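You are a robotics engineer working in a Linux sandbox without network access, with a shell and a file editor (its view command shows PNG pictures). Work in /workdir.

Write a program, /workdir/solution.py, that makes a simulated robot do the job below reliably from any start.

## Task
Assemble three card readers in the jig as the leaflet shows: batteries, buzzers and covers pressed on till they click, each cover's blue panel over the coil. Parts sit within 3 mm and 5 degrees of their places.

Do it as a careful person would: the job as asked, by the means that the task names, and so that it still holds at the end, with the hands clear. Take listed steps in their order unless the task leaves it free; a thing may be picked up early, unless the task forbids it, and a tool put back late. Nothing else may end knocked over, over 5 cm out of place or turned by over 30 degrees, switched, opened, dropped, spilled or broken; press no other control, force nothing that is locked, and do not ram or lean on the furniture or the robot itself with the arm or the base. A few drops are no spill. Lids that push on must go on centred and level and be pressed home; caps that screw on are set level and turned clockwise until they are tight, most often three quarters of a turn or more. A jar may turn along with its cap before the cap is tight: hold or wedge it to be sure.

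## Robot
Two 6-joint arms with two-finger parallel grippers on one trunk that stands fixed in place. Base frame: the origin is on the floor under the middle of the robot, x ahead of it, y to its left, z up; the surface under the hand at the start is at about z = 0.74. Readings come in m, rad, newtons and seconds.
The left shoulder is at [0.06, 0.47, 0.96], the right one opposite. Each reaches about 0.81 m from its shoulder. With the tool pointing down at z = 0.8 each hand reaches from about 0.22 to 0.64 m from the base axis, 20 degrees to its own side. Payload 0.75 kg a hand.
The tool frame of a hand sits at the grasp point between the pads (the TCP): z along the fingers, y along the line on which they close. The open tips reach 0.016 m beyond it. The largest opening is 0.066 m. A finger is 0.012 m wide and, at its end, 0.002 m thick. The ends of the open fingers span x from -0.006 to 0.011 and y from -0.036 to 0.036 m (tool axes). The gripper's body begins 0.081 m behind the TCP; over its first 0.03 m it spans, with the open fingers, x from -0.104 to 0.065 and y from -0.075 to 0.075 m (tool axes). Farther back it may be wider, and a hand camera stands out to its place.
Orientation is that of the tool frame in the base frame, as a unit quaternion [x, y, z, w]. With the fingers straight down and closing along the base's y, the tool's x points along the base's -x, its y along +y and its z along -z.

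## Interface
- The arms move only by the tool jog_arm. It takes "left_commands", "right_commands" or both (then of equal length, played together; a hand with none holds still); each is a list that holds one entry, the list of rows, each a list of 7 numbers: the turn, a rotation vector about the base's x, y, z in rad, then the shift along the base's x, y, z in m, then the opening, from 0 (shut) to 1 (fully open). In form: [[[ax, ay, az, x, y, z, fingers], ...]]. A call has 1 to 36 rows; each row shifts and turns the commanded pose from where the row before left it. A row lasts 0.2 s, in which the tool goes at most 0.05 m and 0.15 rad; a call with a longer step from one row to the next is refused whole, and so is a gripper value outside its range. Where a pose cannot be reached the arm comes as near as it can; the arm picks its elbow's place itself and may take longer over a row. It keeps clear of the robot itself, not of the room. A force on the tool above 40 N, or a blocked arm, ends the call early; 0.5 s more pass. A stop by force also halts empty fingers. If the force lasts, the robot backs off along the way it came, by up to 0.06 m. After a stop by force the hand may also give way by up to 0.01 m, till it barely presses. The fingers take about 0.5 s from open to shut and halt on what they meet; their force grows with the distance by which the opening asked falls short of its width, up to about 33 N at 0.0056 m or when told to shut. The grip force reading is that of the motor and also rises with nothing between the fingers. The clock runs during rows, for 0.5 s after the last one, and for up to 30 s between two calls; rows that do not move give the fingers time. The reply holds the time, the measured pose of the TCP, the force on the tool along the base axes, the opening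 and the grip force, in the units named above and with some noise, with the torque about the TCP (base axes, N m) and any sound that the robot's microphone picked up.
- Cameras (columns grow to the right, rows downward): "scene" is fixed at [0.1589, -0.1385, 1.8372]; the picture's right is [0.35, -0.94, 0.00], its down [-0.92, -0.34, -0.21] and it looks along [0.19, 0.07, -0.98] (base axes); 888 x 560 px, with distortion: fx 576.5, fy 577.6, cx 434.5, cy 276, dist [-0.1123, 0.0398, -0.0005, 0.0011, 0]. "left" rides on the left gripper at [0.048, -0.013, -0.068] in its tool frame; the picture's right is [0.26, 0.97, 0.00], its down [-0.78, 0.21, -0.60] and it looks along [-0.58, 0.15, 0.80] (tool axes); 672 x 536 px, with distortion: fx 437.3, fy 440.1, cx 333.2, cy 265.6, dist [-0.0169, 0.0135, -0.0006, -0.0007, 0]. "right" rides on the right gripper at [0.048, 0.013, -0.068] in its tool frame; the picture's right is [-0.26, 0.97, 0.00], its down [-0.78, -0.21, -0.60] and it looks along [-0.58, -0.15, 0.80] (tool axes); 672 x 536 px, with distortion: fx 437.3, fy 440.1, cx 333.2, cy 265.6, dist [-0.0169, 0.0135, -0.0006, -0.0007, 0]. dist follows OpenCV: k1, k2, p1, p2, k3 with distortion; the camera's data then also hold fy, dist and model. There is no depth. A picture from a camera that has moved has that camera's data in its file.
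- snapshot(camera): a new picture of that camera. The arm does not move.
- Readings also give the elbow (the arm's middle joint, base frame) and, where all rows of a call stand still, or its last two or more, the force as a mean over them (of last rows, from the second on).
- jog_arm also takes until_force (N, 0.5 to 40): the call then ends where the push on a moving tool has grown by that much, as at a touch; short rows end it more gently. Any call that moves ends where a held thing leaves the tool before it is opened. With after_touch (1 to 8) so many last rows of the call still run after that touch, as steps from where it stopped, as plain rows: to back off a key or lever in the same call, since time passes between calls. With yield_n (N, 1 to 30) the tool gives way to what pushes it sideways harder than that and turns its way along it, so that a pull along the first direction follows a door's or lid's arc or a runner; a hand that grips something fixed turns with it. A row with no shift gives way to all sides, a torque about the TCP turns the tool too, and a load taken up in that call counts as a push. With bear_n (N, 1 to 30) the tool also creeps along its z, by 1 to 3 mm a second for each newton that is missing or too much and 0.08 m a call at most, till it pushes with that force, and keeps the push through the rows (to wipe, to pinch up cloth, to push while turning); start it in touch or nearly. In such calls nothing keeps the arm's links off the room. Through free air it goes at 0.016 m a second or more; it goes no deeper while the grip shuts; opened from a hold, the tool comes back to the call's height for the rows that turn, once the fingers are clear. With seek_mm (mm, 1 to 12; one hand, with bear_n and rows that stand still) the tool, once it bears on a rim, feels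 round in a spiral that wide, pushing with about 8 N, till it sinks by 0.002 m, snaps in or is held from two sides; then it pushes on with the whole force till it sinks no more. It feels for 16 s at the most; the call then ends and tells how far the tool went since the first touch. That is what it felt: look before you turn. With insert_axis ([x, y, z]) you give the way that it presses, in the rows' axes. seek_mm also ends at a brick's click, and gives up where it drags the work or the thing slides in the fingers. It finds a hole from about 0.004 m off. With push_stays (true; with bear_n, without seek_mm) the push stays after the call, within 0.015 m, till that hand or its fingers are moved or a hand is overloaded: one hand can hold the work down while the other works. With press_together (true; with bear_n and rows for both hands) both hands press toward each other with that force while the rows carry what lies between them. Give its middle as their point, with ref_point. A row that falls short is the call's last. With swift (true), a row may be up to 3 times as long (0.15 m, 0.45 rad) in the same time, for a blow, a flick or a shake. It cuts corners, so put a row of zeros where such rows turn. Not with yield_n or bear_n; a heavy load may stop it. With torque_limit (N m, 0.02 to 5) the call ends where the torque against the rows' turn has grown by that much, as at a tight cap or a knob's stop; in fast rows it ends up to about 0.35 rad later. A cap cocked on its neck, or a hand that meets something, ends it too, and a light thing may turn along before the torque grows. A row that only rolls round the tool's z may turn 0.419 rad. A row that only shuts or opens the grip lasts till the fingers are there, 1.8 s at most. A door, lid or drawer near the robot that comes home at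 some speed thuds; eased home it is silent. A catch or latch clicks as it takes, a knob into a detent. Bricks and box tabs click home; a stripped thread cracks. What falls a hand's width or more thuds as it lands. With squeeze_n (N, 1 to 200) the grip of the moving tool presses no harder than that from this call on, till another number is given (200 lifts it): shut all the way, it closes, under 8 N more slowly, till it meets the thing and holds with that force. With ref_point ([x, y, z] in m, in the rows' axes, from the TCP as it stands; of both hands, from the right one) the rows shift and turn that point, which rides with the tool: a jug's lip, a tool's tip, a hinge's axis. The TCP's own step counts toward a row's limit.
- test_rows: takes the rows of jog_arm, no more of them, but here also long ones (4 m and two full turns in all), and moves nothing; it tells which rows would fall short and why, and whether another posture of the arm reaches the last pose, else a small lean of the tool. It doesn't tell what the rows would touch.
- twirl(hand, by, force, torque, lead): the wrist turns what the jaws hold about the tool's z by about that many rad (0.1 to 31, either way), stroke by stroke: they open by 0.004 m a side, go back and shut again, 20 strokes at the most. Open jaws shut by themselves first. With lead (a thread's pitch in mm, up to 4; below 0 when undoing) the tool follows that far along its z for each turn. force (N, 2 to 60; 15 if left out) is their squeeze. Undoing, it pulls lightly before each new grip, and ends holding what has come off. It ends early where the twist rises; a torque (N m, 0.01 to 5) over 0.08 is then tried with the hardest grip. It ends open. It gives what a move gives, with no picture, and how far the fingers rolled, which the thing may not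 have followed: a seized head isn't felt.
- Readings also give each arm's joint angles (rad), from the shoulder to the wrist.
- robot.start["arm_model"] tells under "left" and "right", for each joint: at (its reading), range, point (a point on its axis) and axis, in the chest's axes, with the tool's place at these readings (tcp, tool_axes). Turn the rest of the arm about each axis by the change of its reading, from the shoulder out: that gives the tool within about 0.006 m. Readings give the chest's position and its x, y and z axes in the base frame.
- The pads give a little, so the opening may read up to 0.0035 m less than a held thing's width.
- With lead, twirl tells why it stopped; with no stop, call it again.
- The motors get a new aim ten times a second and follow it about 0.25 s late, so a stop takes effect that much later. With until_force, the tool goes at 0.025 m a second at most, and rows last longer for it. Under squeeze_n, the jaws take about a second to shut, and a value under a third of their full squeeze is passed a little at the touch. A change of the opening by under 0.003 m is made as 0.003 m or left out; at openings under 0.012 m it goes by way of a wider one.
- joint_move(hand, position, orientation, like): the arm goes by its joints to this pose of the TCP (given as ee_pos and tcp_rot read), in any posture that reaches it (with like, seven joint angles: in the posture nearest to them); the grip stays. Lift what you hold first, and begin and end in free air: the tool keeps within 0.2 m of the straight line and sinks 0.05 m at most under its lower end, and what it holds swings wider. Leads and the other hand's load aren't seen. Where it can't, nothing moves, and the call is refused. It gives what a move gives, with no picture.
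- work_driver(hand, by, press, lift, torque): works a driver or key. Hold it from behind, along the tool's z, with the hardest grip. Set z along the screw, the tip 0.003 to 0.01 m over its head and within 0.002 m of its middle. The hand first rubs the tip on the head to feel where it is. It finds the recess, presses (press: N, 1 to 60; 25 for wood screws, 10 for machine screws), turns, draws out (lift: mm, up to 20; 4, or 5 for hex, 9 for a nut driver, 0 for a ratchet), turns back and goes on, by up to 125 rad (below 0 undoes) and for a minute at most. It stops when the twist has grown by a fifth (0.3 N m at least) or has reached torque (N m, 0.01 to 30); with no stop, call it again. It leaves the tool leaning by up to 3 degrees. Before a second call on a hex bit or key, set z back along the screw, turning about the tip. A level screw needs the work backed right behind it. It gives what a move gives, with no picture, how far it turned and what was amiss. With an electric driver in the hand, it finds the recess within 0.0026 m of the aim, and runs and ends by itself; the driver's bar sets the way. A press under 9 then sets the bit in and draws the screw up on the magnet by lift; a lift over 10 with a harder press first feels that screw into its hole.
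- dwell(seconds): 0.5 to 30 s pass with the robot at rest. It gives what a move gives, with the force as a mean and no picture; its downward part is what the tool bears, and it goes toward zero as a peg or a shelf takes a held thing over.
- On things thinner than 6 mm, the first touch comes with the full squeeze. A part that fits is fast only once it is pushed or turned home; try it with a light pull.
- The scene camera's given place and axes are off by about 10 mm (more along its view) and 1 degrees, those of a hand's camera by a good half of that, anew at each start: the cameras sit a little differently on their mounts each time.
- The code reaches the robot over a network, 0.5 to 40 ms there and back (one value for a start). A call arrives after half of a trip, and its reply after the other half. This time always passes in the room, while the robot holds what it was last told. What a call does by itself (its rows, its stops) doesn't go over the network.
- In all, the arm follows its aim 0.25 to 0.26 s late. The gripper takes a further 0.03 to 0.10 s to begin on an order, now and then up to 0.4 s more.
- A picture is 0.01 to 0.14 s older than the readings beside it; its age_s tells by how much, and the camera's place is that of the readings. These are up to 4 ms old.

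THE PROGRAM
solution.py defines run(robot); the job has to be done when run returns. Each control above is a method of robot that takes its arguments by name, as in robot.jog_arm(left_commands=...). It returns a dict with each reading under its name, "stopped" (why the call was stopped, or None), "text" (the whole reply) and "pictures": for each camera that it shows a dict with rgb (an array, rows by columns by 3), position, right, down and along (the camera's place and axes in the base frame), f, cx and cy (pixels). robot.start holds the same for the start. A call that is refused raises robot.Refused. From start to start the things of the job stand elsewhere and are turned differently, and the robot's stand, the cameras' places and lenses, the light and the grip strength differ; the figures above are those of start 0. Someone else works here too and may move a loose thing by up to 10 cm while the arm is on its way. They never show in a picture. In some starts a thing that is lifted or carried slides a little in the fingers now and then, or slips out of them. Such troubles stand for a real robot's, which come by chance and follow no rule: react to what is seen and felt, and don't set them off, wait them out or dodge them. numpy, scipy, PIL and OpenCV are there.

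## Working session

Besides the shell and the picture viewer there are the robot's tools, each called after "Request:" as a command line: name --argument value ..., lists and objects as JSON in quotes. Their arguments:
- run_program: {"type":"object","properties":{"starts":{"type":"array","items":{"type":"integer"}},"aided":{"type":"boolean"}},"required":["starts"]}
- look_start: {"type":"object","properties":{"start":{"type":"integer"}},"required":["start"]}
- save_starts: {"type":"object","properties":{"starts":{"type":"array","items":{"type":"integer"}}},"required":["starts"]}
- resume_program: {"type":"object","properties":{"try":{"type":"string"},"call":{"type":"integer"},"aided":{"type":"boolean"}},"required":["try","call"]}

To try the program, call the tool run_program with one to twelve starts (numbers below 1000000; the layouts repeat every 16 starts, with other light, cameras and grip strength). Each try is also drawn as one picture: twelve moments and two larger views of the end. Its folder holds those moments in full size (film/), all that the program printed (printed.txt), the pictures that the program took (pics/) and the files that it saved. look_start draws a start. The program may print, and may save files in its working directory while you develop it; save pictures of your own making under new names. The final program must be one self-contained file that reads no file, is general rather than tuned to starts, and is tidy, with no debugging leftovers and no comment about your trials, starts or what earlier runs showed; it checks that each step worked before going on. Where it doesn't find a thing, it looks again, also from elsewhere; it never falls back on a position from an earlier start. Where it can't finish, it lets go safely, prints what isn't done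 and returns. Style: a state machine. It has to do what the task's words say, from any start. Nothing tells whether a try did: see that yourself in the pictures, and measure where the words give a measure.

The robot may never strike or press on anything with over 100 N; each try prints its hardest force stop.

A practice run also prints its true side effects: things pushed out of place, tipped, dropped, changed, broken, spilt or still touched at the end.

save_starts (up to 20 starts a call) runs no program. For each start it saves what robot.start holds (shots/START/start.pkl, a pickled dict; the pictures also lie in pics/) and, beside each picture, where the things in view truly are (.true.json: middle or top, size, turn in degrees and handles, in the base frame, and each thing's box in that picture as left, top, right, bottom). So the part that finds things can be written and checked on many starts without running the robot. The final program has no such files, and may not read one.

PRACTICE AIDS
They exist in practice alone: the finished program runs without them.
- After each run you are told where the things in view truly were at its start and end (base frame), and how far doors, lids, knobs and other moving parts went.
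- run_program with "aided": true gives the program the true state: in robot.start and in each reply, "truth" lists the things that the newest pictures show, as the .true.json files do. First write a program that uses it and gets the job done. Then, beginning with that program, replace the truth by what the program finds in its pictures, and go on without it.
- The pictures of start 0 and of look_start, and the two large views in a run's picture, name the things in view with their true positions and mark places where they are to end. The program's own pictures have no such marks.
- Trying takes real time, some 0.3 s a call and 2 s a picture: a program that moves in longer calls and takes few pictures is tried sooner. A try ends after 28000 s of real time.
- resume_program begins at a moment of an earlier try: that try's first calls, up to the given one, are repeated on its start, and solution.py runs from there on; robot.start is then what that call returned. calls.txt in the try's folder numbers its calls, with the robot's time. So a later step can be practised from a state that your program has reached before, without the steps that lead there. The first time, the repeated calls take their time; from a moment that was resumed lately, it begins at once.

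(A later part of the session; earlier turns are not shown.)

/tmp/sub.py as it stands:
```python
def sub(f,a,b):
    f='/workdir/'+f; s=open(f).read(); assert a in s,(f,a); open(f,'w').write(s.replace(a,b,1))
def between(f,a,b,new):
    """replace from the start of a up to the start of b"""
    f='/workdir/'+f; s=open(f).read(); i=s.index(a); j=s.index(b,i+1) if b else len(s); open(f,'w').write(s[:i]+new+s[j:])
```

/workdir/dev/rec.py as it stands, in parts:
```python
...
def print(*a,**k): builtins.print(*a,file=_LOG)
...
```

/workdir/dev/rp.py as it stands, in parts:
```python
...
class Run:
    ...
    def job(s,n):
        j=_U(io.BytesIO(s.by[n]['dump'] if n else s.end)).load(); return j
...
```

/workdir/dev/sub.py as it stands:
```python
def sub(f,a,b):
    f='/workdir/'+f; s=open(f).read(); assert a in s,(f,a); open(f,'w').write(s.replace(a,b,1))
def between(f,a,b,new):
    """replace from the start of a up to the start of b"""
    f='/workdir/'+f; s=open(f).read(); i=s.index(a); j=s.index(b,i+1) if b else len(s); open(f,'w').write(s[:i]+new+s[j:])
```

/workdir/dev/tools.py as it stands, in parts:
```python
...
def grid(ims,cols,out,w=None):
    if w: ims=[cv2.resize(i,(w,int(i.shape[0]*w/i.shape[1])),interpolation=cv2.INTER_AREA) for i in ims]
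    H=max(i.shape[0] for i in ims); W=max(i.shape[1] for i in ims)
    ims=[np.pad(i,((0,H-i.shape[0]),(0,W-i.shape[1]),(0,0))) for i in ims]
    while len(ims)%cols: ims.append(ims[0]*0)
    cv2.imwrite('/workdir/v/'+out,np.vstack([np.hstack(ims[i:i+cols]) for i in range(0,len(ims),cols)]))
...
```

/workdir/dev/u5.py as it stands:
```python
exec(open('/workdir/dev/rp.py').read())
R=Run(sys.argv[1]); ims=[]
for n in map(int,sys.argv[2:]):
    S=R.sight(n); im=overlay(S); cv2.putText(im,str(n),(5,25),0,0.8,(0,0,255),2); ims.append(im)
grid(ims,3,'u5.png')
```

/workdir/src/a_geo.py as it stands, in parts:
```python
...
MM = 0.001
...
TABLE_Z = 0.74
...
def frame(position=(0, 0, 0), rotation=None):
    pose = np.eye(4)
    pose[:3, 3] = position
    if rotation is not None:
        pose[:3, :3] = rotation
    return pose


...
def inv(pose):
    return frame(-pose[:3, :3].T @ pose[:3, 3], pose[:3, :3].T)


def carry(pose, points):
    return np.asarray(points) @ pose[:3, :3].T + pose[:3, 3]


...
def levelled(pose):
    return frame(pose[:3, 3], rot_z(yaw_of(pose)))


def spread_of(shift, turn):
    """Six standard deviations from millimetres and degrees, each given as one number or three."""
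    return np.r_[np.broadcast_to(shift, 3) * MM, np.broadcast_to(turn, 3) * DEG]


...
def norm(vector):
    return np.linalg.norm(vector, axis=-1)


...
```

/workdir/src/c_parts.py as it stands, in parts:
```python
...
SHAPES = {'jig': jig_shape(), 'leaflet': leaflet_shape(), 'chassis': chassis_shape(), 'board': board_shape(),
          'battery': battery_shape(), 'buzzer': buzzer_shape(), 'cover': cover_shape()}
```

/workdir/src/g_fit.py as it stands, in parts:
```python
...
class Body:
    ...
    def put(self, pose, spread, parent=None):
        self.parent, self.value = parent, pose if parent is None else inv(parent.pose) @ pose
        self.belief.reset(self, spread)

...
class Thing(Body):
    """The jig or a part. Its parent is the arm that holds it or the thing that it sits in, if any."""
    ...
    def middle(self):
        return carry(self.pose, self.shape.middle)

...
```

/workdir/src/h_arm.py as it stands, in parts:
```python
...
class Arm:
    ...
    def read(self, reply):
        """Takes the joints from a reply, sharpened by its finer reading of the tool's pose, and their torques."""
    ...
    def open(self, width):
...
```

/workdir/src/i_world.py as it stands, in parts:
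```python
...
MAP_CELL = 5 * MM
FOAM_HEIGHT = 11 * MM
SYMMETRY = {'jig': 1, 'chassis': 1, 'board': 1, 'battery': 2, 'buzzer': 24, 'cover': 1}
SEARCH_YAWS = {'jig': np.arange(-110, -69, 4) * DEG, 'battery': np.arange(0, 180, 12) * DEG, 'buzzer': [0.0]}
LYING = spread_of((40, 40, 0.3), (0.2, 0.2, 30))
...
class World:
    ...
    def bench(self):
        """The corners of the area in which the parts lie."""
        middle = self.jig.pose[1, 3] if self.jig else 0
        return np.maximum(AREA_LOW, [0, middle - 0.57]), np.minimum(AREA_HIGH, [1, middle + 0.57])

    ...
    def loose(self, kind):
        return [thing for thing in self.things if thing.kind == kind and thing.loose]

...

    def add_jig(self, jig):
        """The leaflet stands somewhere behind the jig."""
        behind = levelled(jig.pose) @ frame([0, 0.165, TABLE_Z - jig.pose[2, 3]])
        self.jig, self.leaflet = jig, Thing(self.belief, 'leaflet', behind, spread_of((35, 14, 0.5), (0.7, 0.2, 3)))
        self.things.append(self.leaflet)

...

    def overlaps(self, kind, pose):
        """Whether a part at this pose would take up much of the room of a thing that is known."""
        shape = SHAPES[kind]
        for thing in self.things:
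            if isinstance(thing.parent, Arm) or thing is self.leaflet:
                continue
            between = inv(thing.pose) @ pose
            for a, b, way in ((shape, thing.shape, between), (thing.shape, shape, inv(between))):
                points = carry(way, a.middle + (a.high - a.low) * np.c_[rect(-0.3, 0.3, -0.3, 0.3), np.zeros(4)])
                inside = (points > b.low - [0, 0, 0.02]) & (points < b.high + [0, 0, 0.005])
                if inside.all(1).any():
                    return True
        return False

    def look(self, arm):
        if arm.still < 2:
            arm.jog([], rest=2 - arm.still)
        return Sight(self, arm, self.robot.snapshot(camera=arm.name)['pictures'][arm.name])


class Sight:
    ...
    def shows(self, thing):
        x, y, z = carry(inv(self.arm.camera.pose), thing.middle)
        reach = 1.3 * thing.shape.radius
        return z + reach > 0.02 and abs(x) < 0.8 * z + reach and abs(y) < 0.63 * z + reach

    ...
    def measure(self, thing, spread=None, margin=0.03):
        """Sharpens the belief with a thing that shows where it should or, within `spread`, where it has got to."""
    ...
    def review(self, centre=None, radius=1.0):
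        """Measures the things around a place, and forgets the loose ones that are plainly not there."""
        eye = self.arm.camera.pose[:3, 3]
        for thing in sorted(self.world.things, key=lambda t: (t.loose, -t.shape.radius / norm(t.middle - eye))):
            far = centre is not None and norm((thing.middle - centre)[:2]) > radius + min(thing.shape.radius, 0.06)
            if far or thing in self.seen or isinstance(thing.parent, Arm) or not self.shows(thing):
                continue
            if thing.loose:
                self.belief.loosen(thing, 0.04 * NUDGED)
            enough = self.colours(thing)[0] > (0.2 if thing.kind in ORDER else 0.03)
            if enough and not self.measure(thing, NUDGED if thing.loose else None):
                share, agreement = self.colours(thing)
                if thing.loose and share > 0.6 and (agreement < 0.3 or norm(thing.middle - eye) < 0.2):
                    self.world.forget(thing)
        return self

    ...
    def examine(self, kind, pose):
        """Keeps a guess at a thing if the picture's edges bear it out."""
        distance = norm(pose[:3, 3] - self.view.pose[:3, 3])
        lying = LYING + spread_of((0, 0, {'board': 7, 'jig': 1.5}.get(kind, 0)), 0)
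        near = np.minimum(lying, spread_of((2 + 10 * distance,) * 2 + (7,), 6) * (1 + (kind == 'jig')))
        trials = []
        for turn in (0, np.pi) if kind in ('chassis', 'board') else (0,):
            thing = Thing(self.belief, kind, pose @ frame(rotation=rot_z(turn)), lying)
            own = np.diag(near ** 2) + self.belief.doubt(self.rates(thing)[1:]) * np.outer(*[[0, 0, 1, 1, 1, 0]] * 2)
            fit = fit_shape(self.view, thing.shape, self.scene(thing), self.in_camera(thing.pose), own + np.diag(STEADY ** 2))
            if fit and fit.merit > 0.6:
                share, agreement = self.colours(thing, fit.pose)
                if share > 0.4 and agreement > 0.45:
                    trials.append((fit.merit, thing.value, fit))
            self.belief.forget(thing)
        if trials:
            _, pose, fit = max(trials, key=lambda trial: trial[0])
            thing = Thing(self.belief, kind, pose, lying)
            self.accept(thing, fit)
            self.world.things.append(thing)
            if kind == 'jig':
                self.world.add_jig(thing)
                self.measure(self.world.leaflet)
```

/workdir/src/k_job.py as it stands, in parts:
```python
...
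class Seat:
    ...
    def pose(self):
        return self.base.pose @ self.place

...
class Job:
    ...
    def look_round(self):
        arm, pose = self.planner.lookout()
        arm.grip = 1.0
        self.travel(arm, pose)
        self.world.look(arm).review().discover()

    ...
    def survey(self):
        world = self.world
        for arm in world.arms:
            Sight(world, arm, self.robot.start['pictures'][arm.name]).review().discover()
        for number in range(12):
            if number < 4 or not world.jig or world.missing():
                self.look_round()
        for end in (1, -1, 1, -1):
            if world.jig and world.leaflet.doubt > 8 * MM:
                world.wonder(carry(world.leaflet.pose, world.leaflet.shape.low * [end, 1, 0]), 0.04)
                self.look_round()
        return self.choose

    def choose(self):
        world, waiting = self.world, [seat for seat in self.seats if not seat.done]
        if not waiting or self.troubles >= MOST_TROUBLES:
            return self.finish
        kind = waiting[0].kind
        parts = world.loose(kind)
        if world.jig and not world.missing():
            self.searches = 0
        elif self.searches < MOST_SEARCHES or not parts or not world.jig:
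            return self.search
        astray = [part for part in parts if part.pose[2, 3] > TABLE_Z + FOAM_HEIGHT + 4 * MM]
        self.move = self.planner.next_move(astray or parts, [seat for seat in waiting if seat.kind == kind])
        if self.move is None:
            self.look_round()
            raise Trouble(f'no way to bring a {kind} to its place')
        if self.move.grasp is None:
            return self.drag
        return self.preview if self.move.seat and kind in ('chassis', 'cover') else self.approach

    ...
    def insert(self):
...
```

```bash
cd /workdir; cat dev/tools.py | head -80; ls runs/019_start23 runs/019_start23/pics | head -30; ls shots | head -40; ./pl 019_start23 | head -70
```

```text
import sys,os,pickle,json,glob,time
for _f in sorted(glob.glob('/workdir/src/*.py')):
    exec(compile(open(_f).read(),_f,'exec'))
np.set_printoptions(precision=3,suppress=True,linewidth=200)
def loadlog(run): return pickle.load(open(glob.glob(f'/workdir/runs/{run}*/log.pkl')[0],'rb'))
def loadstart(i): return pickle.load(open(f'/workdir/shots/{i}/start.pkl','rb'))
def toolpose(l,h): return frame(l[h+'_ee_pos'],Rotation.from_quat(l[h+'_tcp_rot']).as_matrix())
def draw(view,items,f=2,crop=None,flip=True):
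    """items: list of (pixels, colour)"""
    im=cv2.resize(view.rgb[:,:,::-1],None,fx=f,fy=f,interpolation=cv2.INTER_CUBIC)
    for px,col in items:
        for p in (px+0.5)*f-0.5:
            if np.all(np.abs(p)<5000): cv2.circle(im,(int(round(p[0]*16)),int(round(p[1]*16))),14,col,-1,cv2.LINE_AA,4)
    if crop is not None:
        x0,y0,x1,y1=(np.array(crop)*f).astype(int); im=im[max(y0,0):y1,max(x0,0):x1]
    return np.ascontiguousarray(im[::-1,::-1]) if flip else im
def grid(ims,cols,out,w=None):
    if w: ims=[cv2.resize(i,(w,int(i.shape[0]*w/i.shape[1])),interpolation=cv2.INTER_AREA) for i in ims]
    H=max(i.shape[0] for i in ims); W=max(i.shape[1] for i in ims)
    ims=[np.pad(i,((0,H-i.shape[0]),(0,W-i.shape[1]),(0,0))) for i in ims]
    while len(ims)%cols: ims.append(ims[0]*0)
    cv2.imwrite('/workdir/v/'+out,np.vstack([np.hstack(ims[i:i+cols]) for i in range(0,len(ims),cols)]))
def ortho(view,pose,z,x0,x1,y0,y1,s=10,ticks=5):
    """rectified picture of plane z (mm) of the shape frame; pose = shape in camera"""
    X,Y=np.meshgrid(np.arange(x0*s,x1*s)/s,np.arange(y1*s,y0*s,-1)/s)
    px=view.pixels(carry(pose,np.stack([X,Y,np.full_like(X,z)],-1)*MM))
    im=cv2.remap(view.rgb[:,:,::-1],px.astype(np.float32),None,cv2.INTER_CUBIC)
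    for x in range(int(np.ceil(x0/ticks))*ticks,x1,ticks):
        for y in range(int(np.ceil(y0/ticks))*ticks,y1,ticks):
            cv2.circle(im,((x-x0)*s,(y1-y)*s),1,(0,0,255),-1)
        if x%(2*ticks)==0: cv2.putText(im,str(x),((x-x0)*s-8,12),0,0.45,(0,0,255))
    for y in range(int(np.ceil(y0/ticks))*ticks,y1,ticks):
        if y%(2*ticks)==0: cv2.putText(im,str(y),(0,(y1-y)*s+4),0,0.45,(0,0,255))
    return im
def bundle(build,params,free,views,poses,reaches=(8,5,3,3,2),occl=None,prior=0.3,pitch=5,verbose=True,anchor=None,air=False):
    """joint fit of shape parameters and per-view poses"""
    params=dict(params); poses=list(poses)
    for reach in reaches:
        shape=build(params); obs=[]
        for k,v in enumerate(views):
            o=Outline(v,[(shape,poses[k])]+(occl[k] if occl else []),0,pitch); f_,n_,w_=o.match(v,poses[k],reach); obs.append((o,f_,n_,w_*o.open_air if air else w_))
        for it in range(3):
            shape=build(params); alt=[build({**params,n:params[n]+0.01}) for n in free]
            n=len(free)+6*len(views); H=np.zeros((n,n)); g=np.zeros(n); ms=[]
            for k,v in enumerate(views):
                o,found,nor,w=obs[k]
                P=shape.along(o.edge,o.fraction)[0]
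                miss,J=edge_terms(v,poses[k],P,found,nor)
                Jp=np.array([((a.along(o.edge,o.fraction)[0]-P)*J[:,:3]).sum(1)/0.01 for a in alt]).reshape(len(free),len(P)).T
                w=w/(1+(miss/(0.25*reach))**2)**1.5; A=np.c_[Jp,J]; ix=np.r_[:len(free),len(free)+6*k+np.arange(6)]
                H[np.ix_(ix,ix)]+=A.T@(A*w[:,None]); g[ix]+=A.T@(w*miss); ms.append((len(miss),np.mean((np.abs(miss)<1)&(obs[k][3]>0.1))))
            H[np.diag_indices(n)]+=np.r_[np.full(len(free),1/prior**2),np.tile([1e4]*3+[300]*3,len(views))]
            if anchor is not None:
                for k in range(len(views)):
                    ix=len(free)+6*k+np.arange(6); wv=1/np.array(anchor[1])**2; H[ix,ix]+=wv; g[ix]+=wv*six_of(inv(anchor[0][k])@poses[k])
            d=-np.linalg.solve(H,g)
            for i,nm in enumerate(free): params[nm]+=d[i]
            for k in range(len(views)): poses[k]=poses[k]@step(d[len(free)+6*k:][:6])
    if verbose:
        sd=np.sqrt(np.diag(np.linalg.inv(H)))
        print(' '.join('%d:%.2f'%m for m in ms)); print(', '.join('%s=%.2f(%.2f)'%(nm,params[nm],sd[i]) for i,nm in enumerate(free)))
    return params,poses
def pnp(v,obj,px,flipped=True):
    px=np.array(px,float)
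    if flipped: px=v.size-1-px
    ok,r,t=cv2.solvePnP(np.array(obj,float)*MM,v.rays(px)[:,:2].copy(),np.eye(3),None,flags=cv2.SOLVEPNP_SQPNP)
    return frame(t[:,0],spin(r[:,0]))
def coarse(v,scene,k=0,R=70):
    """image-plane translation search"""
    sh,pose=scene[k]; o=Outline(v,scene,k,8); px,n,resp=o.responses(v,pose,int(R*1.42)); c=resp.shape[1]//2
    resp=cv2.GaussianBlur(np.minimum(resp/np.clip(0.22*norm(o.change),4,25)[:,None],1).astype(np.float32),(15,1),2.5)
    d=np.stack(np.meshgrid(np.arange(-R,R+1,2),np.arange(-R,R+1,2)),-1).reshape(-1,2)
    sc=resp[np.arange(len(px)),np.round(d@n.T).astype(int)+c].sum(1); b=d[sc.argmax()]
    a=unit(pose[:3,3]); b2=unit(v.rays([v.pixels(pose[:3,3])+b])[0]); return frame(rotation=spin(np.cross(a,b2)))@pose
def refine(v,scene,k=0,reaches=(12,8,5,3),sig=(.02,.1)):
    sh,pose=scene[k]; p0=pose; scene=list(scene)
    for reach in reaches:
        scene[k]=(sh,pose); o=Outline(v,scene,k); f,n,w=o.match(v,pose,reach)
        for it in range(4):
            m,J=edge_terms(v,pose,o.points,f,n); ww=w/(1+(m/(0.3*reach))**2)**1.5; W=1/np.repeat(sig,3)**2*10
runs/019_start23:
calls.txt
film
film.png
log.pkl
log.txt
pics
printed.txt
solution.py

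runs/019_start23/pics:
000_left.json
000_left.png
000_right.json
000_right.png
000_scene.json
000_scene.png
007_right.json
007_right.png
010_right.json
010_right.png
013_right.json
013_right.png
016_right.json
016_right.png
020_left.json
020_left.png
025_left.json
025_left.png
037_left.json
0
1
10
11
12
13
14
15
2
3
4
5
6
7
8
9
[#0 0s] SURVEY 
 look #0 l: 
 new chas(509,84) chas q0.74 s0
 new chas(598,277) chas q0.80 s0
 new chas(482,212) chas q0.80 s1
 new boar(362,30) boar q0.85 s1
 new boar(350,188) boar q0.80 s0
 new boar(358,107) boar q0.83 s1
 new batt(347,-127) batt q0.90 s0
 new batt(335,-60) batt q0.90 s1
 new buzz(395,-122) buzz q0.95 s0
 look #0 r: boar q0.80 s5, batt q0.92 s2, buzz q0.90 s0
 new jig(502,-135) leaf q0.59 s6
 new cove(431,-342) cove q1.00 s1
 new cove(500,-555) cove q0.87 s0
 new buzz(323,-285) buzz q0.96 s0
 unseen #5 leaf(676,-205)
 look #5 r: cove q1.00 s0, cove q1.00 s0, buzz q0.88 s0
 new cove(376,-561) cove q1.00 s0
 new batt(636,-390) batt q1.00 s0
 new buzz(489,-441) buzz q0.93 s0
 look #7 r: leaf q0.95 s1, jig q0.81 s0, chas q0.78 s1, chas q0.71 s0, chas q0.76 s1, boar q0.83 s1
 look #9 r: jig q0.81 s1, cove q0.98 s0, batt q0.94 s0, batt q1.00 s3, buzz q0.91 s1, buzz q0.92 s0
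 unseen #11 leaf(679,-204)
 look #11 r: cove q1.00 s0, cove q1.00 s0, batt q1.00 s0, buzz q0.90 s0
[#11 34s] APPROACH left chas(506,69) pitch 10 -> spot [470.0 80.0] cost 7.9
 look #14 l: chas q0.77 s9, chas q0.94 s0
[#14 43s] GRIP 
 line [0.6 -2.6 1.7 -0.3 -0.1 -0.1]
 lower 1 h-2.0 [0.7 -2.2 2.0 -0.3 -0.2 -0.2]
 line [0.6 -0.5 1.2 -0.2 -0.3 0.2]
 lower 1 h-1.6 [1.1 -0.9 1.6 -0.2 -0.3 0.3]
 lower 5 h0.3 [1.2 -1.3 -0.3 -0.2 -0.4 0.1]
 open 0.0 -> 52.7
 line [0.4 0.6 0.5 0.0 -0.2 0.2]
 held #28 q0.61 n1881 s0 [0.0 -0.4 0.3 -0.4 0.0 0.0]
 look #28 l: chas q0.61 s0
[#28 57s] BRING 
[#29 63s] SET_DOWN 
 look #30 l: 
 line [1.8 -1.1 2.2 -0.1 -0.2 0.0]
 lower 1 h-2.1 [2.4 -1.6 2.1 -0.3 -0.4 0.0]
 lower 4 h2.1 [1.2 -0.5 -2.1 -0.1 -0.2 0.1]
 line [0.4 -0.8 -0.0 -0.2 -0.1 0.3]
 look #39 l: chas q0.81 s0, boar q0.73 s3
[#39 71s] PREVIEW 
 look #42 r: jig q0.75 s1
[#42 84s] APPROACH right chas(469,81) pitch -35 -> nest 0 cost 1.0
 look #44 r: chas q0.70 s2, chas q0.87 s0
[#44 86s] GRIP 
 lower 5 h-1.2 [-0.3 -0.2 1.2 0.2 -0.4 0.1]
 lower 7 h-0.8 [-0.6 -0.9 0.8 0.2 -0.4 0.1]
 open 0.0 -> 52.7
 line [-0.1 1.3 3.3 0.5 -0.3 0.3]
 held #61 q0.53 n1630 s0 [0.2 0.6 0.3 0.1 0.2 0.0]
 look #61 r: chas q0.53 s0, chas q0.88 s1
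[#61 101s] BRING 
[#62 104s] INSERT 
 look #63 r: jig q0.84 s1
 line [0.9 0.5 2.7 0.0 -0.1 0.0]
 lower 1 h0.6 [0.7 0.4 -0.6 0.1 -0.1 0.0]
 look #67 r: jig q0.63 s2
 lower 2 h-2.1 [1.1 0.8 2.1 0.3 -0.2 0.0]
 line [0.8 -0.9 1.4 -0.1 -0.2 -0.1]
 lower 1 h-1.1 [-1.8 2.3 1.1 0.3 -0.4 -0.2]
 lower 1 h0.2 [-0.1 0.6 -0.2 0.3 -0.4 -0.2]
 lower 7 h1.9 [-0.7 0.0 -1.9 -0.2 -0.2 -0.0]
 line [-0.8 -1.4 -1.2 -0.4 0.2 0.1]
[#81 120s] INSPECT 
 look #82 r: jig q0.64 s1, chas q0.64 s0
```

```bash
cd /workdir; export OMP_NUM_THREADS=1 OPENBLAS_NUM_THREADS=1; cat > dev/z1.py <<'E'
exec(open('/workdir/dev/tools.py').read())
ims=[cv2.imread(f'/workdir/shots/{i}/pics/000_scene.png') for i in (7,13,12,1,4,9)]
grid(ims,2,'z1.png')
E
python3 dev/z1.py; python3 dev/u5.py 019_start23 5 7 9 11
```

```text
(no output)
```

View /workdir/v/z1.png

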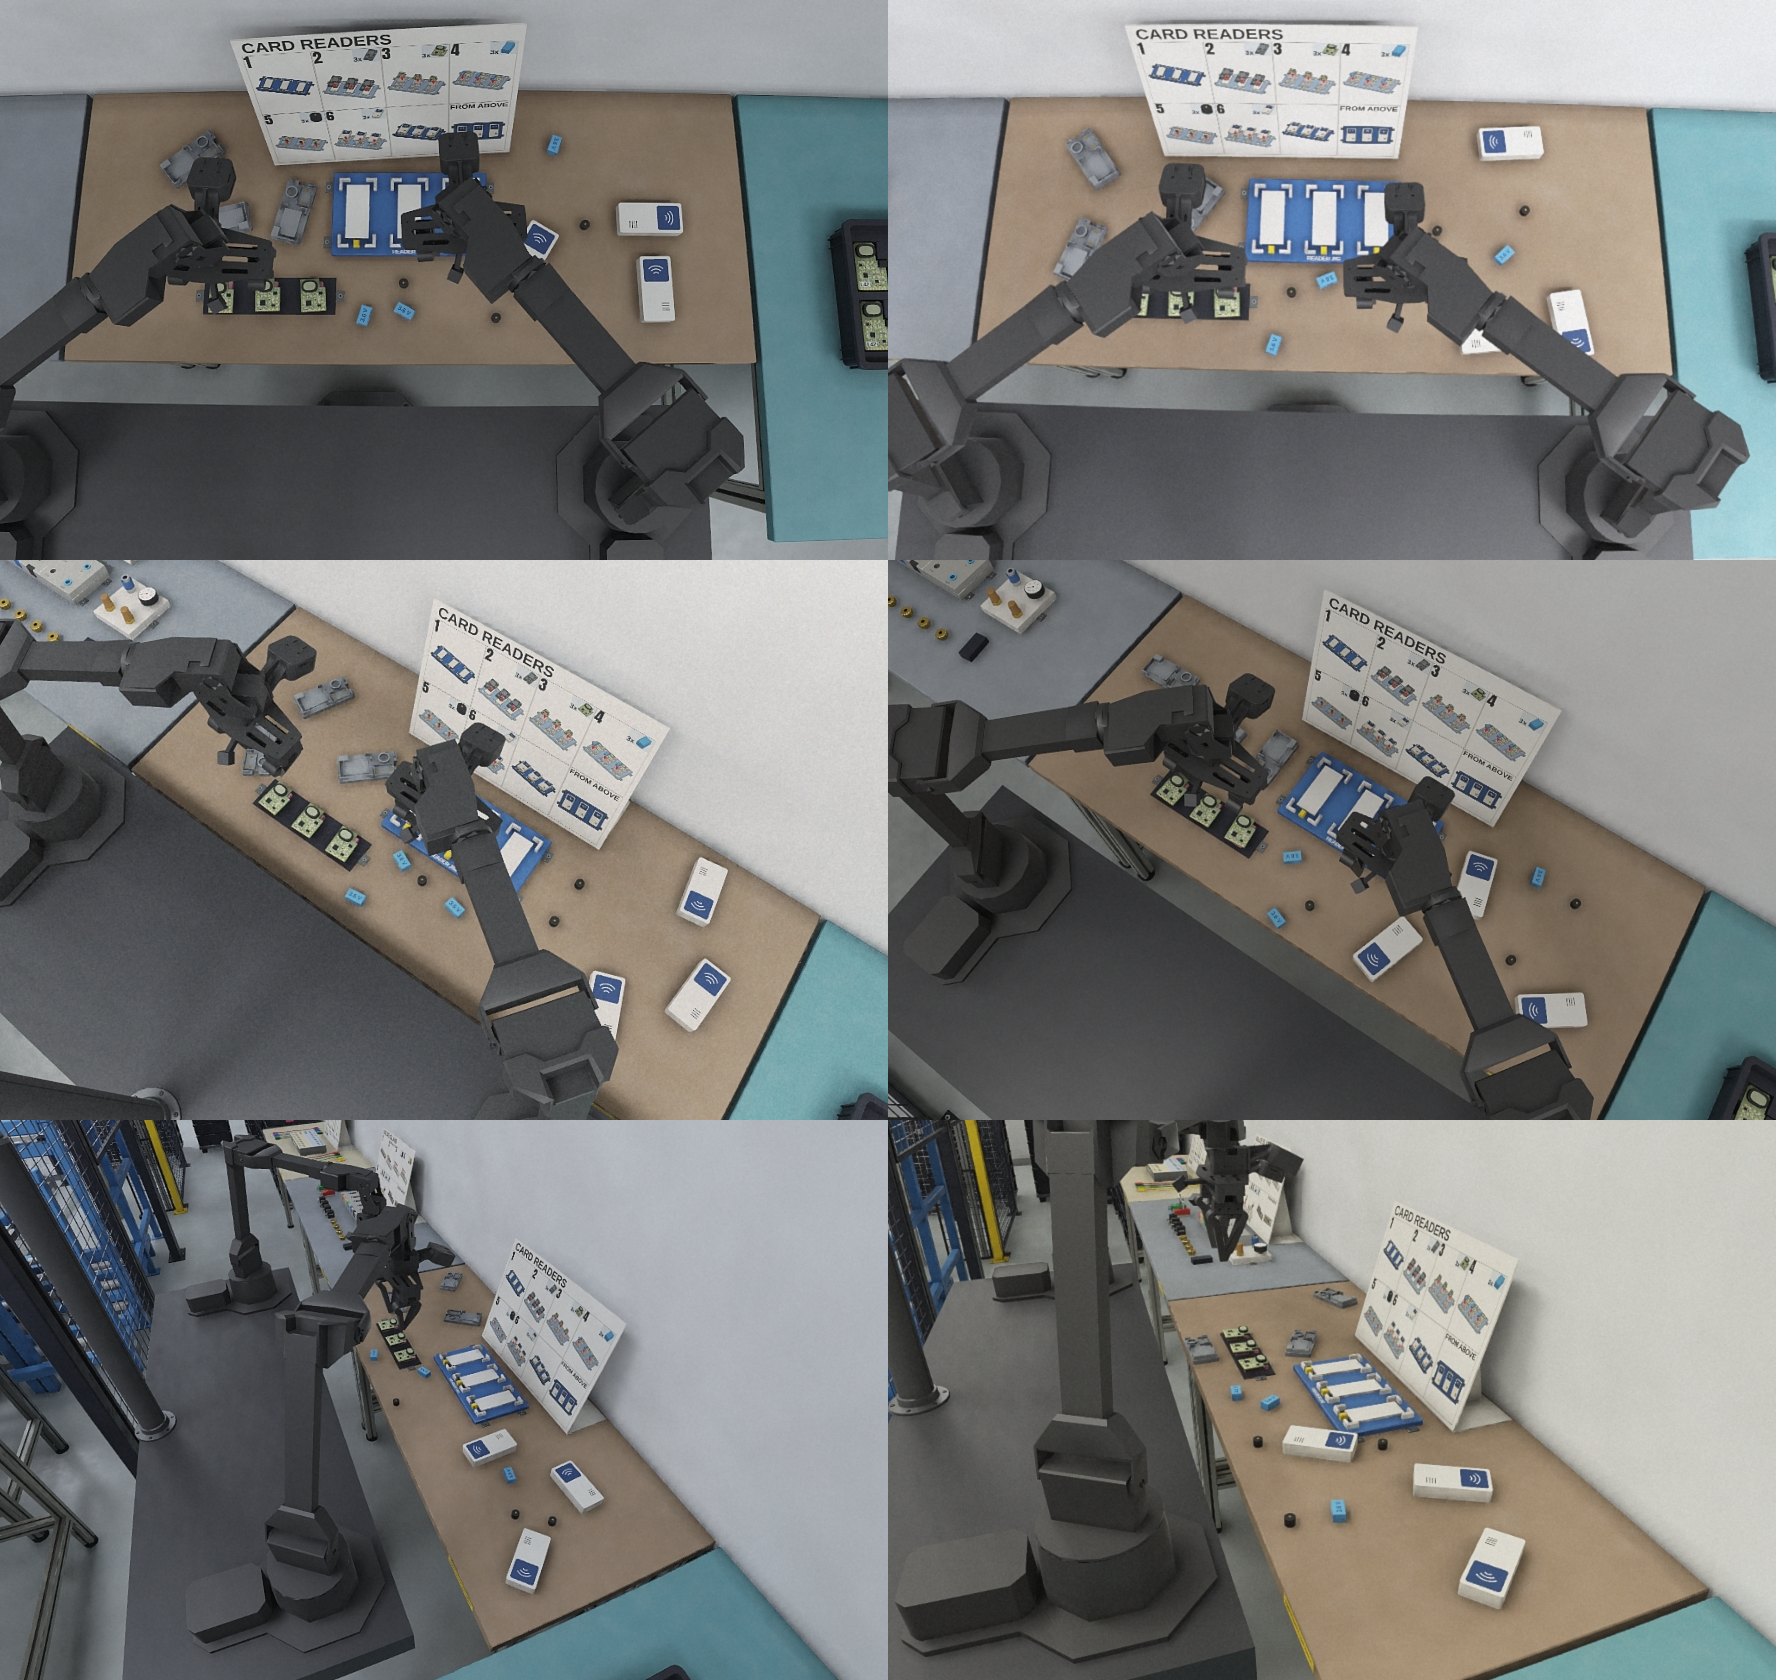

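View /workdir/v/u5.png

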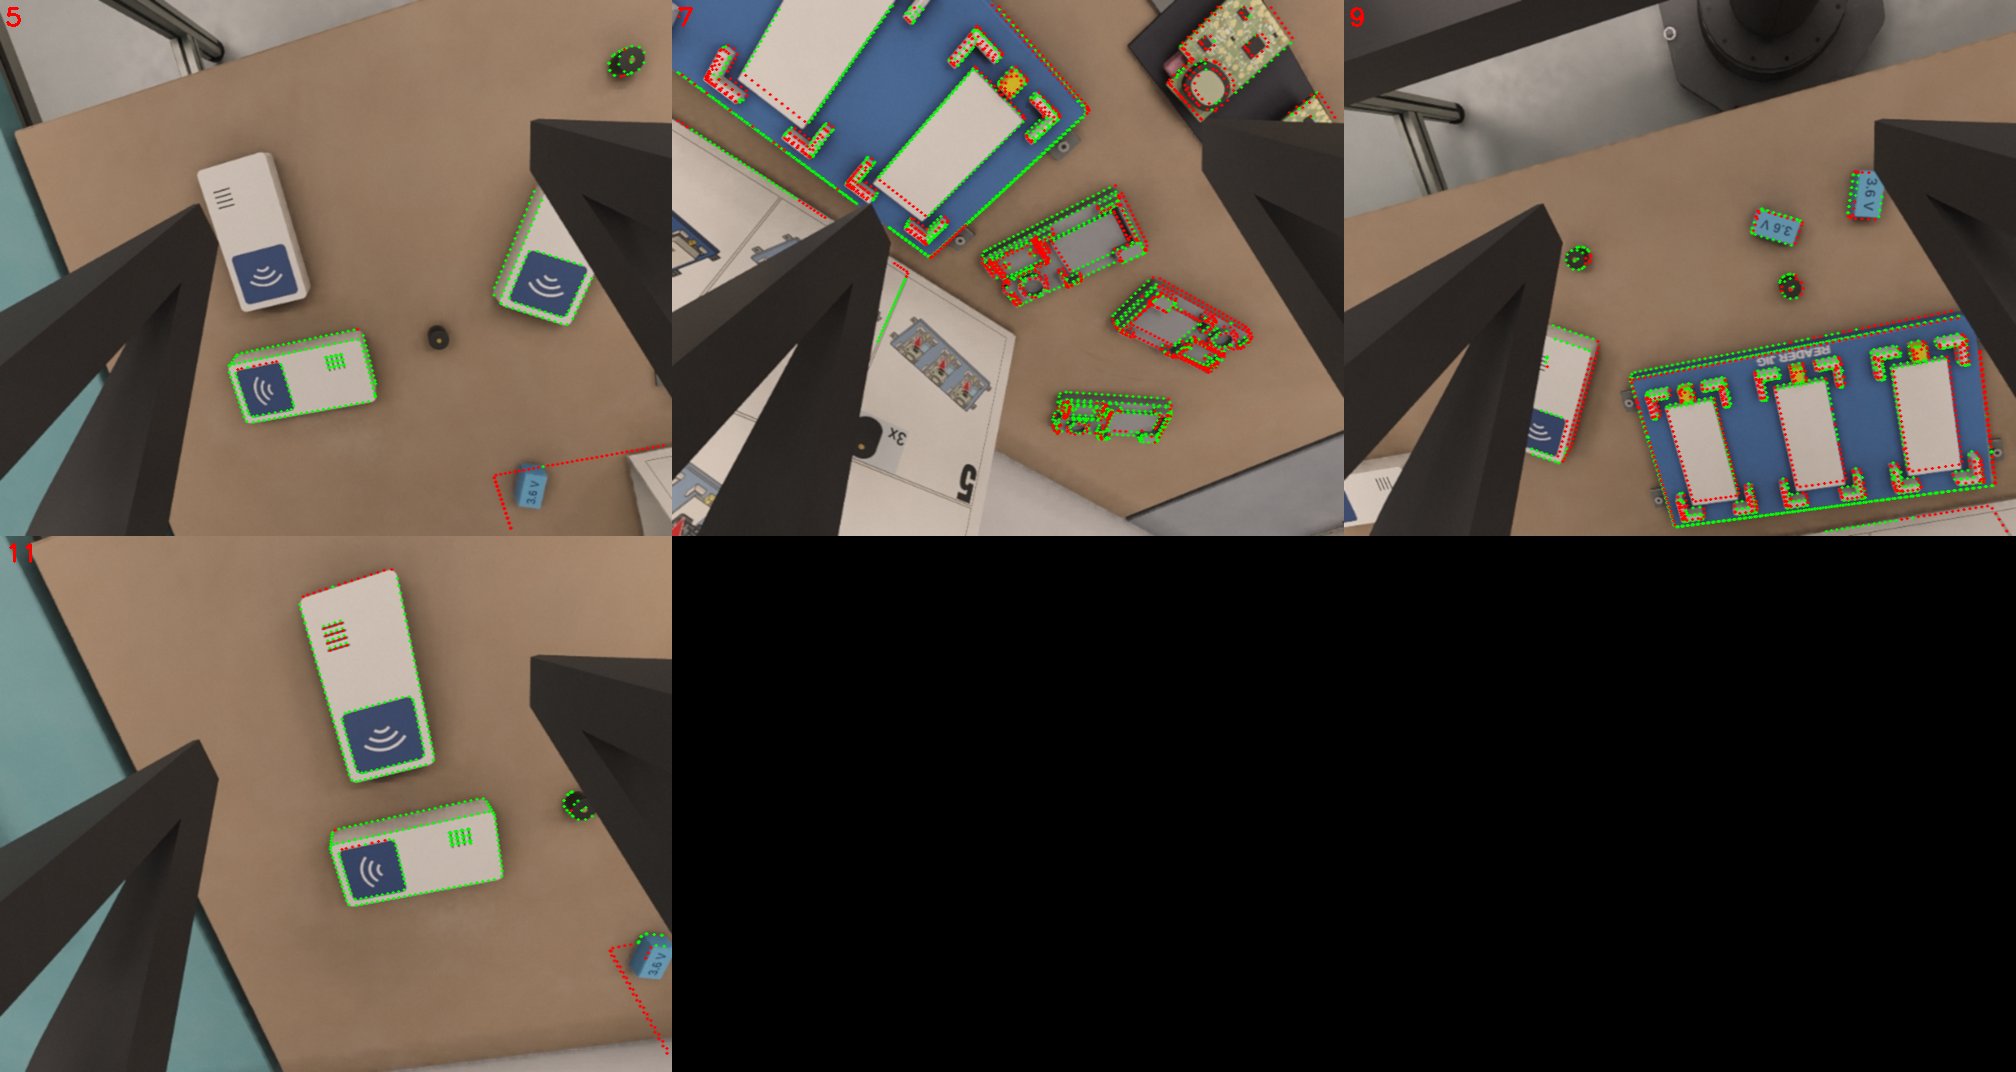

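```bash
cd /workdir; export OMP_NUM_THREADS=1 OPENBLAS_NUM_THREADS=1; cat > dev/z2.py <<'E'
exec(open('/workdir/dev/rp.py').read())
for d in sorted(glob.glob('/workdir/runs/01[259]_*')):
    name=os.path.basename(d); R=Run(name)
    ns=[n for n in R.snaps if R.by[n]['state']!='survey']
    try: j=R.job(ns[0])
    except Exception as e: print(name,e); continue
    w=j.world
    T=[t for t in R.start['truth'] if 'leaf' in t['name'] or 'instr' in t['name']]
    if not T: print(name,[t['name'] for t in R.start['truth']]); continue
    jig=w.jig
    behind = levelled(jig.pose) @ frame([0, 0.165, TABLE_Z - jig.pose[2, 3]])
    x, y = carry(inv(behind), np.insert(w.cells[w.bare], 2, TABLE_Z, axis=1))[:, :2].T
    shifts=np.arange(-0.14,0.141,0.004)
    out=[]
    for mid,half,tol in ((-0.015,0.02,16),(-0.025,0.015,12),(-0.015,0.02,30)):
        covered=(np.abs(x[np.abs(y-mid)<half]-shifts[:,None])<0.21).sum(1)
        likely=shifts[covered<covered.min()+tol]
        tr=carry(inv(behind),np.r_[T[0]['centre']])
        out.append('min%3d %+4.0f..%+4.0f'%(covered.min(),(likely.min()-tr[0])*1e3,(likely.max()-tr[0])*1e3))
    print(name,'looks',len([n for n in R.snaps if n<ns[0]]),'true %+4.0f %+4.0f'%(tr[0]*1e3,tr[1]*1e3),out,'belief err %+.0f'%((carry(inv(behind),w.leaflet.pose[:3,3])-tr)[0]*1e3))
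E
python3 dev/z2.py
```

```text
012_start0 looks 4 true  -25   -6 ['min  4  -11..  +5', 'min  3  -11..  +5', 'min  4  -19.. +17'] belief err -2
012_start4 looks 4 true  +38   +5 ['min  0 -178..  +2', 'min  0  -34..  +2', 'min  0 -178.. +14'] belief err -41
012_start7 looks 4 true  -39   +1 ['min  2 -101.. +15', 'min  0 -101..  +7', 'min  2 -101.. +23'] belief err +57
012_start8 looks 4 true   +1   -6 ['min 40  -13.. +19', 'min 23  -13.. +11', 'min 40  -25.. +23'] belief err -1
015_start10 looks 7 true  -17   +3 ['min  5   -7..  +9', 'min  2  -11..  +9', 'min  5  -15.. +21'] belief err -1
015_start11 looks 4 true   +0  +10 ['min  0 -140.. +28', 'min  0 -132.. +24', 'min  0 -140.. +40'] belief err +0
015_start12 looks 4 true   +9   -1 ['min  1  -53..  +3', 'min  0  -41..  +3', 'min  1  -57.. +15'] belief err -8
015_start14 looks 4 true  -36   +3 ['min  0  -12..  +4', 'min  1  -12..  +4', 'min  0  -20.. +96'] belief err +3
015_start15 looks 5 true   +7   +2 ['min  7  -19..  -3', 'min  4  -19..  -3', 'min  7  -31..  +5'] belief err -4
015_start3 looks 4 true  -22  -11 ['min  9   -2.. +14', 'min  4   -2.. +14', 'min  9  -14.. +22'] belief err +7
015_start6 looks 4 true   -2  -14 ['min  7  -30.. +14', 'min  1  -30.. +10', 'min  7  -42.. +22'] belief err -1
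015_start7 looks 4 true  -39   +1 ['min  3 -101.. +15', 'min  0 -101..  +7', 'min  3 -101.. +23'] belief err +57
019_start13 looks 4 true  -88  +15 ['min  0   +4.. +36', 'min  0   +4.. +20', 'min  0   -8.. +68'] belief err +7
019_start2 looks 4 true   -3   +3 ['min  3   -1.. +15', 'min 26   -1.. +15', 'min  3  -13.. +23'] belief err +3
019_start23 looks 4 true  -27   +3 ['min  7  -61..  -1', 'min  3  -57..  -1', 'min  7  -73..  +7'] belief err +100
019_start27 looks 7 true   -2  +11 ['min  0  -26.. +30', 'min  0  -22.. +10', 'min  0  -34.. +74'] belief err +2
019_start28 looks 5 true   +4   +3 ['min  1  -32..  +4', 'min 15  -32..  +4', 'min  1  -44.. +12'] belief err -4
019_start30 looks 5 true  -34   +1 ['min  0  -14..+114', 'min  0  -10.. +10', 'min  0  -22..+174'] belief err +3
019_start5 looks 4 true   -4  +17 ['min 23   -4.. +24', 'min 17   -4.. +24', 'min 23  -16.. +32'] belief err +12
019_start9 looks 5 true  -34   +1 ['min  6  -10..  +6', 'min  2  -10..  +6', 'min  6  -22.. +14'] belief err -2
```

```bash
cd /workdir; export OMP_NUM_THREADS=1 OPENBLAS_NUM_THREADS=1; python3 - <<'E'
exec(open('dev/sub.py').read())
between('src/i_world.py','    def add_jig(self, jig):','    def overlaps(','''    def behind_jig(self, shift=0.0):
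        """The pose of the leaflet if it stands so far to the right of the jig's middle."""
        return levelled(self.jig.pose) @ frame([shift, 0.165, TABLE_Z - self.jig.pose[2, 3]])

    def leaflet_shifts(self):
        """How far to the right the leaflet may stand, given where the bench has shown bare."""
        x, y, _ = carry(inv(self.behind_jig()), np.insert(self.cells[self.bare], 2, TABLE_Z, axis=1)).T
        shifts = np.arange(-0.14, 0.141, 0.004)
        covered = (np.abs(x[np.abs(y + 0.025) < 0.015] - shifts[:, None]) < SHAPES['leaflet'].high[0]).sum(1)
        return shifts[covered < covered.min() + 12]

    def wonder(self, place, radius):
        """Makes the bench round a place worth a look."""
        self.unseen[norm(self.cells - place[:2]) < radius] = 0.06 / radius ** 2

    def forget(self, thing):
        """Drops a thing that is not where it was."""
        self.wonder(thing.middle, 0.12)
        self.bare[norm(self.cells - thing.middle[:2]) < 0.12] = False
        self.things.remove(thing)
        self.belief.forget(thing)

''')
sub('src/i_world.py','''                self.world.add_jig(thing)
                self.measure(self.world.leaflet)''','''                self.world.jig = thing''')
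sub('src/k_job.py','''        for end in (1, -1, 1, -1):
            if world.jig and world.leaflet.doubt > 8 * MM:
                world.wonder(carry(world.leaflet.pose, world.leaflet.shape.low * [end, 1, 0]), 0.04)
                self.look_round()
        return self.choose
''','''        return self.choose

    def find_leaflet(self):
        """The lines printed on the leaflet look like its edges, so its ends are found from the bare bench."""
        world = self.world
        for end in (1, -1, 1, -1):
            shifts = world.leaflet_shifts()
            if np.ptp(shifts) > 0.045:
                world.wonder(carry(world.behind_jig(shifts.mean()), [0.23 * end, -0.03, 0]), 0.04)
                self.look_round()
        world.leaflet = Thing(world.belief, 'leaflet', world.behind_jig(world.leaflet_shifts().mean()),
                              spread_of((12, 14, 0.5), (0.7, 0.2, 3)))
        world.things.append(world.leaflet)
        return self.choose
''')
sub('src/k_job.py','''            return self.search
        astray =''','''            return self.search
        if not world.leaflet:
            return self.find_leaflet
        astray =''')
E
grep -n leaflet src/*.py | grep -v "^src/c_"
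```

```text
src/g_fit.py:196:        return self.parent is None and self.kind not in ('jig', 'leaflet')
src/i_world.py:31:        self.things, self.jig, self.leaflet = [], None, None
src/i_world.py:56:        """The pose of the leaflet if it stands so far to the right of the jig's middle."""
src/i_world.py:59:    def leaflet_shifts(self):
src/i_world.py:60:        """How far to the right the leaflet may stand, given where the bench has shown bare."""
src/i_world.py:63:        covered = (np.abs(x[np.abs(y + 0.025) < 0.015] - shifts[:, None]) < SHAPES['leaflet'].high[0]).sum(1)
src/i_world.py:81:            if isinstance(thing.parent, Arm) or thing is self.leaflet:
src/i_world.py:149:        floor = SHAPE_ERROR * (15 if thing.kind == 'leaflet' else 1)
src/j_plan.py:127:                margin = 0.006 + min(thing.doubt, 0.03) if thing.kind == 'leaflet' else 0
src/k_job.py:133:    def find_leaflet(self):
src/k_job.py:134:        """The lines printed on the leaflet look like its edges, so its ends are found from the bare bench."""
src/k_job.py:137:            shifts = world.leaflet_shifts()
src/k_job.py:141:        world.leaflet = Thing(world.belief, 'leaflet', world.behind_jig(world.leaflet_shifts().mean()),
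src/k_job.py:143:        world.things.append(world.leaflet)
src/k_job.py:156:        if not world.leaflet:
src/k_job.py:157:            return self.find_leaflet
```

```bash
cd /workdir; export OMP_NUM_THREADS=1 OPENBLAS_NUM_THREADS=1; python3 - <<'E'
exec(open('dev/sub.py').read())
sub('src/i_world.py','''    def leaflet_shifts(self):''','''    def add_jig(self, jig):
        self.jig = jig
        self.leaflet = Thing(self.belief, 'leaflet', self.behind_jig(), spread_of((35, 14, 0.5), (0.7, 0.2, 3)))
        self.things.append(self.leaflet)

    def leaflet_shifts(self):''')
sub('src/i_world.py','''                self.world.jig = thing''','''                self.world.add_jig(thing)''')
sub('src/i_world.py','''            if far or thing in self.seen or isinstance(thing.parent, Arm) or not self.shows(thing):
                continue
''','''            if far or thing in self.seen or isinstance(thing.parent, Arm) or not self.shows(thing):
                continue
            if thing is self.world.leaflet and thing.doubt > LEAFLET_FOUND:
                continue
''')
sub('src/i_world.py','''FOAM_HEIGHT = 11 * MM
''','''FOAM_HEIGHT = 11 * MM
LEAFLET_FOUND = 20 * MM
''')
sub('src/k_job.py','''        world.leaflet = Thing(world.belief, 'leaflet', world.behind_jig(world.leaflet_shifts().mean()),
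                              spread_of((12, 14, 0.5), (0.7, 0.2, 3)))
        world.things.append(world.leaflet)
''','''        world.leaflet.put(world.behind_jig(world.leaflet_shifts().mean()), spread_of((12, 14, 0.5), (0.7, 0.2, 3)))
''')
sub('src/k_job.py','''        if not world.leaflet:
            return self.find_leaflet
''','')
sub('src/k_job.py','''        kind = waiting[0].kind
        parts = world.loose(kind)
''','''        if world.jig and world.leaflet.doubt > LEAFLET_FOUND:
            return self.find_leaflet
        kind = waiting[0].kind
        parts = world.loose(kind)
''')
E
./pl 019_start28 | grep -n -A32 -E '^\[#5[3-9][0-9] .*APPROACH' | sed -n 1,110p
```

```text
396:[#534 644s] APPROACH right buzz(500,-303) pitch -5 -> nest 0 cost 0.3
397- look #536 r: buzz q0.90 s1
398-[#536 648s] GRIP 
399- line [0.8 0.8 2.0 0.1 0.2 0.3]
400- lower 1 h-0.2 [1.3 0.5 0.2 0.1 -0.0 0.2]
401- lower 1 h0.5 [0.7 -0.4 -0.5 0.0 0.2 0.5]
402- lower 3 h0.6 [0.8 0.0 -0.6 0.0 0.1 0.5]
403- open 0.0 -> 14.3
404- line [0.4 -0.0 0.5 -0.1 0.2 0.3]
405- held #547 q0.77 n81 s1 [0.2 0.2 -0.5 -0.5 0.6 -0.0]
406- look #547 r: buzz q0.77 s1
407-[#547 657s] BRING 
408-[#548 662s] INSERT 
409- look #549 r: jig q0.79 s4, batt q0.70 s14, batt q0.85 s4, buzz q0.90 s1
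410- line [2.2 0.2 3.1 -0.0 -0.0 -0.1]
411- lower 1 h-1.0 [1.6 0.8 1.0 0.1 -0.1 -0.0]
412- unseen #553 batt(434,17)
413- look #553 r: jig q0.76 s3, batt q0.58 s1
414- line [0.2 0.9 3.3 0.1 -0.1 0.0]
415- lower 1 h-1.4 [0.4 0.8 1.4 0.2 -0.2 0.1]
416- lower 6 h2.3 [-0.5 -0.8 -2.3 -0.2 0.0 0.1]
417- #562 None ['heard: snap']
418- lean 7 [-0.3 0.2 -0.4] [-3.1 -3.9 11.0] b9 [0.0 0.0]
419- lean 0 [-0.3 -0.1 -0.2] [-1.5 -1.0 -0.2] b-2 [0.0 0.0]
420- line [0.7 0.8 1.7 0.1 -0.0 0.1]
421-[#565 679s] INSPECT 
422- look #566 r: chas q0.59 s2, buzz q0.85 s2, jig q0.77 s3, batt q0.63 s3, batt q0.88 s3, buzz q0.95 s0
423- offset [-0.1 -0.6 -0.3 -2.7 1.1 0.4]
424-[#566 679s] PREVIEW 
425- look #568 r: jig q0.88 s4, chas q0.75 s0, chas q0.70 s0, boar q0.74 s2, boar q0.67 s1, boar q0.69 s1, batt q1.00 s0, batt q0.97 s0, buzz q0.91 s0
426:[#568 690s] APPROACH right cove(447,-563) pitch 0 -> nest 1 cost 0.0
427- look #570 r: cove q1.00 s0
428-[#570 696s] GRIP 
429- lower 5 h-0.5 [-1.3 -0.1 0.5 0.0 0.2 -0.2]
430- lower 2 h0.4 [-2.1 1.2 -0.4 0.0 0.3 -0.1]
431- line [0.5 0.6 0.8 0.1 0.1 0.3]
432- lower 1 h-2.3 [0.8 0.0 2.3 0.1 0.1 0.2]
433- lower 5 h0.3 [0.7 -0.1 -0.3 0.1 0.0 0.0]
434- open 0.0 -> 52.8
435- line [0.4 -0.1 1.8 0.0 0.2 -0.0]
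436- held #589 q0.98 n569 s0 [0.0 0.1 0.2 -0.1 -0.2 -0.0]
437- look #589 r: cove q0.98 s0
438-[#589 712s] BRING 
439-[#590 717s] INSERT 
440- look #591 r: boar q0.63 s1, boar q0.61 s0, batt q0.73 s2
441- lower 5 h-0.1 [0.2 -0.7 0.1 0.1 -0.0 -0.1]
442- look #598 r: jig q0.82 s1, boar q0.59 s0
443- lower 2 h-0.4 [-0.9 -0.3 0.4 0.1 -0.1 -0.0]
444- lower 10 h5.0 [-4.4 -0.7 -4.9 0.3 0.0 0.3]
445- line [1.4 -0.5 1.4 0.2 -0.3 0.0]
446-[#612 735s] INSPECT 
447- unseen #613 chas(465,-86)
448- look #613 r: cove q1.00 s10, jig q0.89 s2, boar q0.54 s4, boar q0.71 s1, batt q0.96 s0
449- offset [-0.3 3.8 3.0 -3.2 -0.2 -0.3]
450-inspect: the cover of reader 2 does not sit in its place
451-[#613 735s] RECOVER 
452- open 69.8 -> 65.8
453- look #617 r: leaf q1.00 s0, jig q0.83 s0, chas q0.69 s0, boar q0.79 s1, boar q0.72 s1, batt q0.96 s0, buzz q0.86 s0, cove q1.00 s0
454-[#617 739s] PREVIEW 
455- unseen #619 batt(435,-164)
456- look #619 r: jig q0.82 s1, chas q0.59 s0, boar q0.92 s1, buzz q0.71 s1, cove q0.97 s0
457-[#619 752s] APPROACH right cove(468,-86) pitch 0 -> nest 2 cost 0.0
458- unseen #621 batt(435,-164)
```

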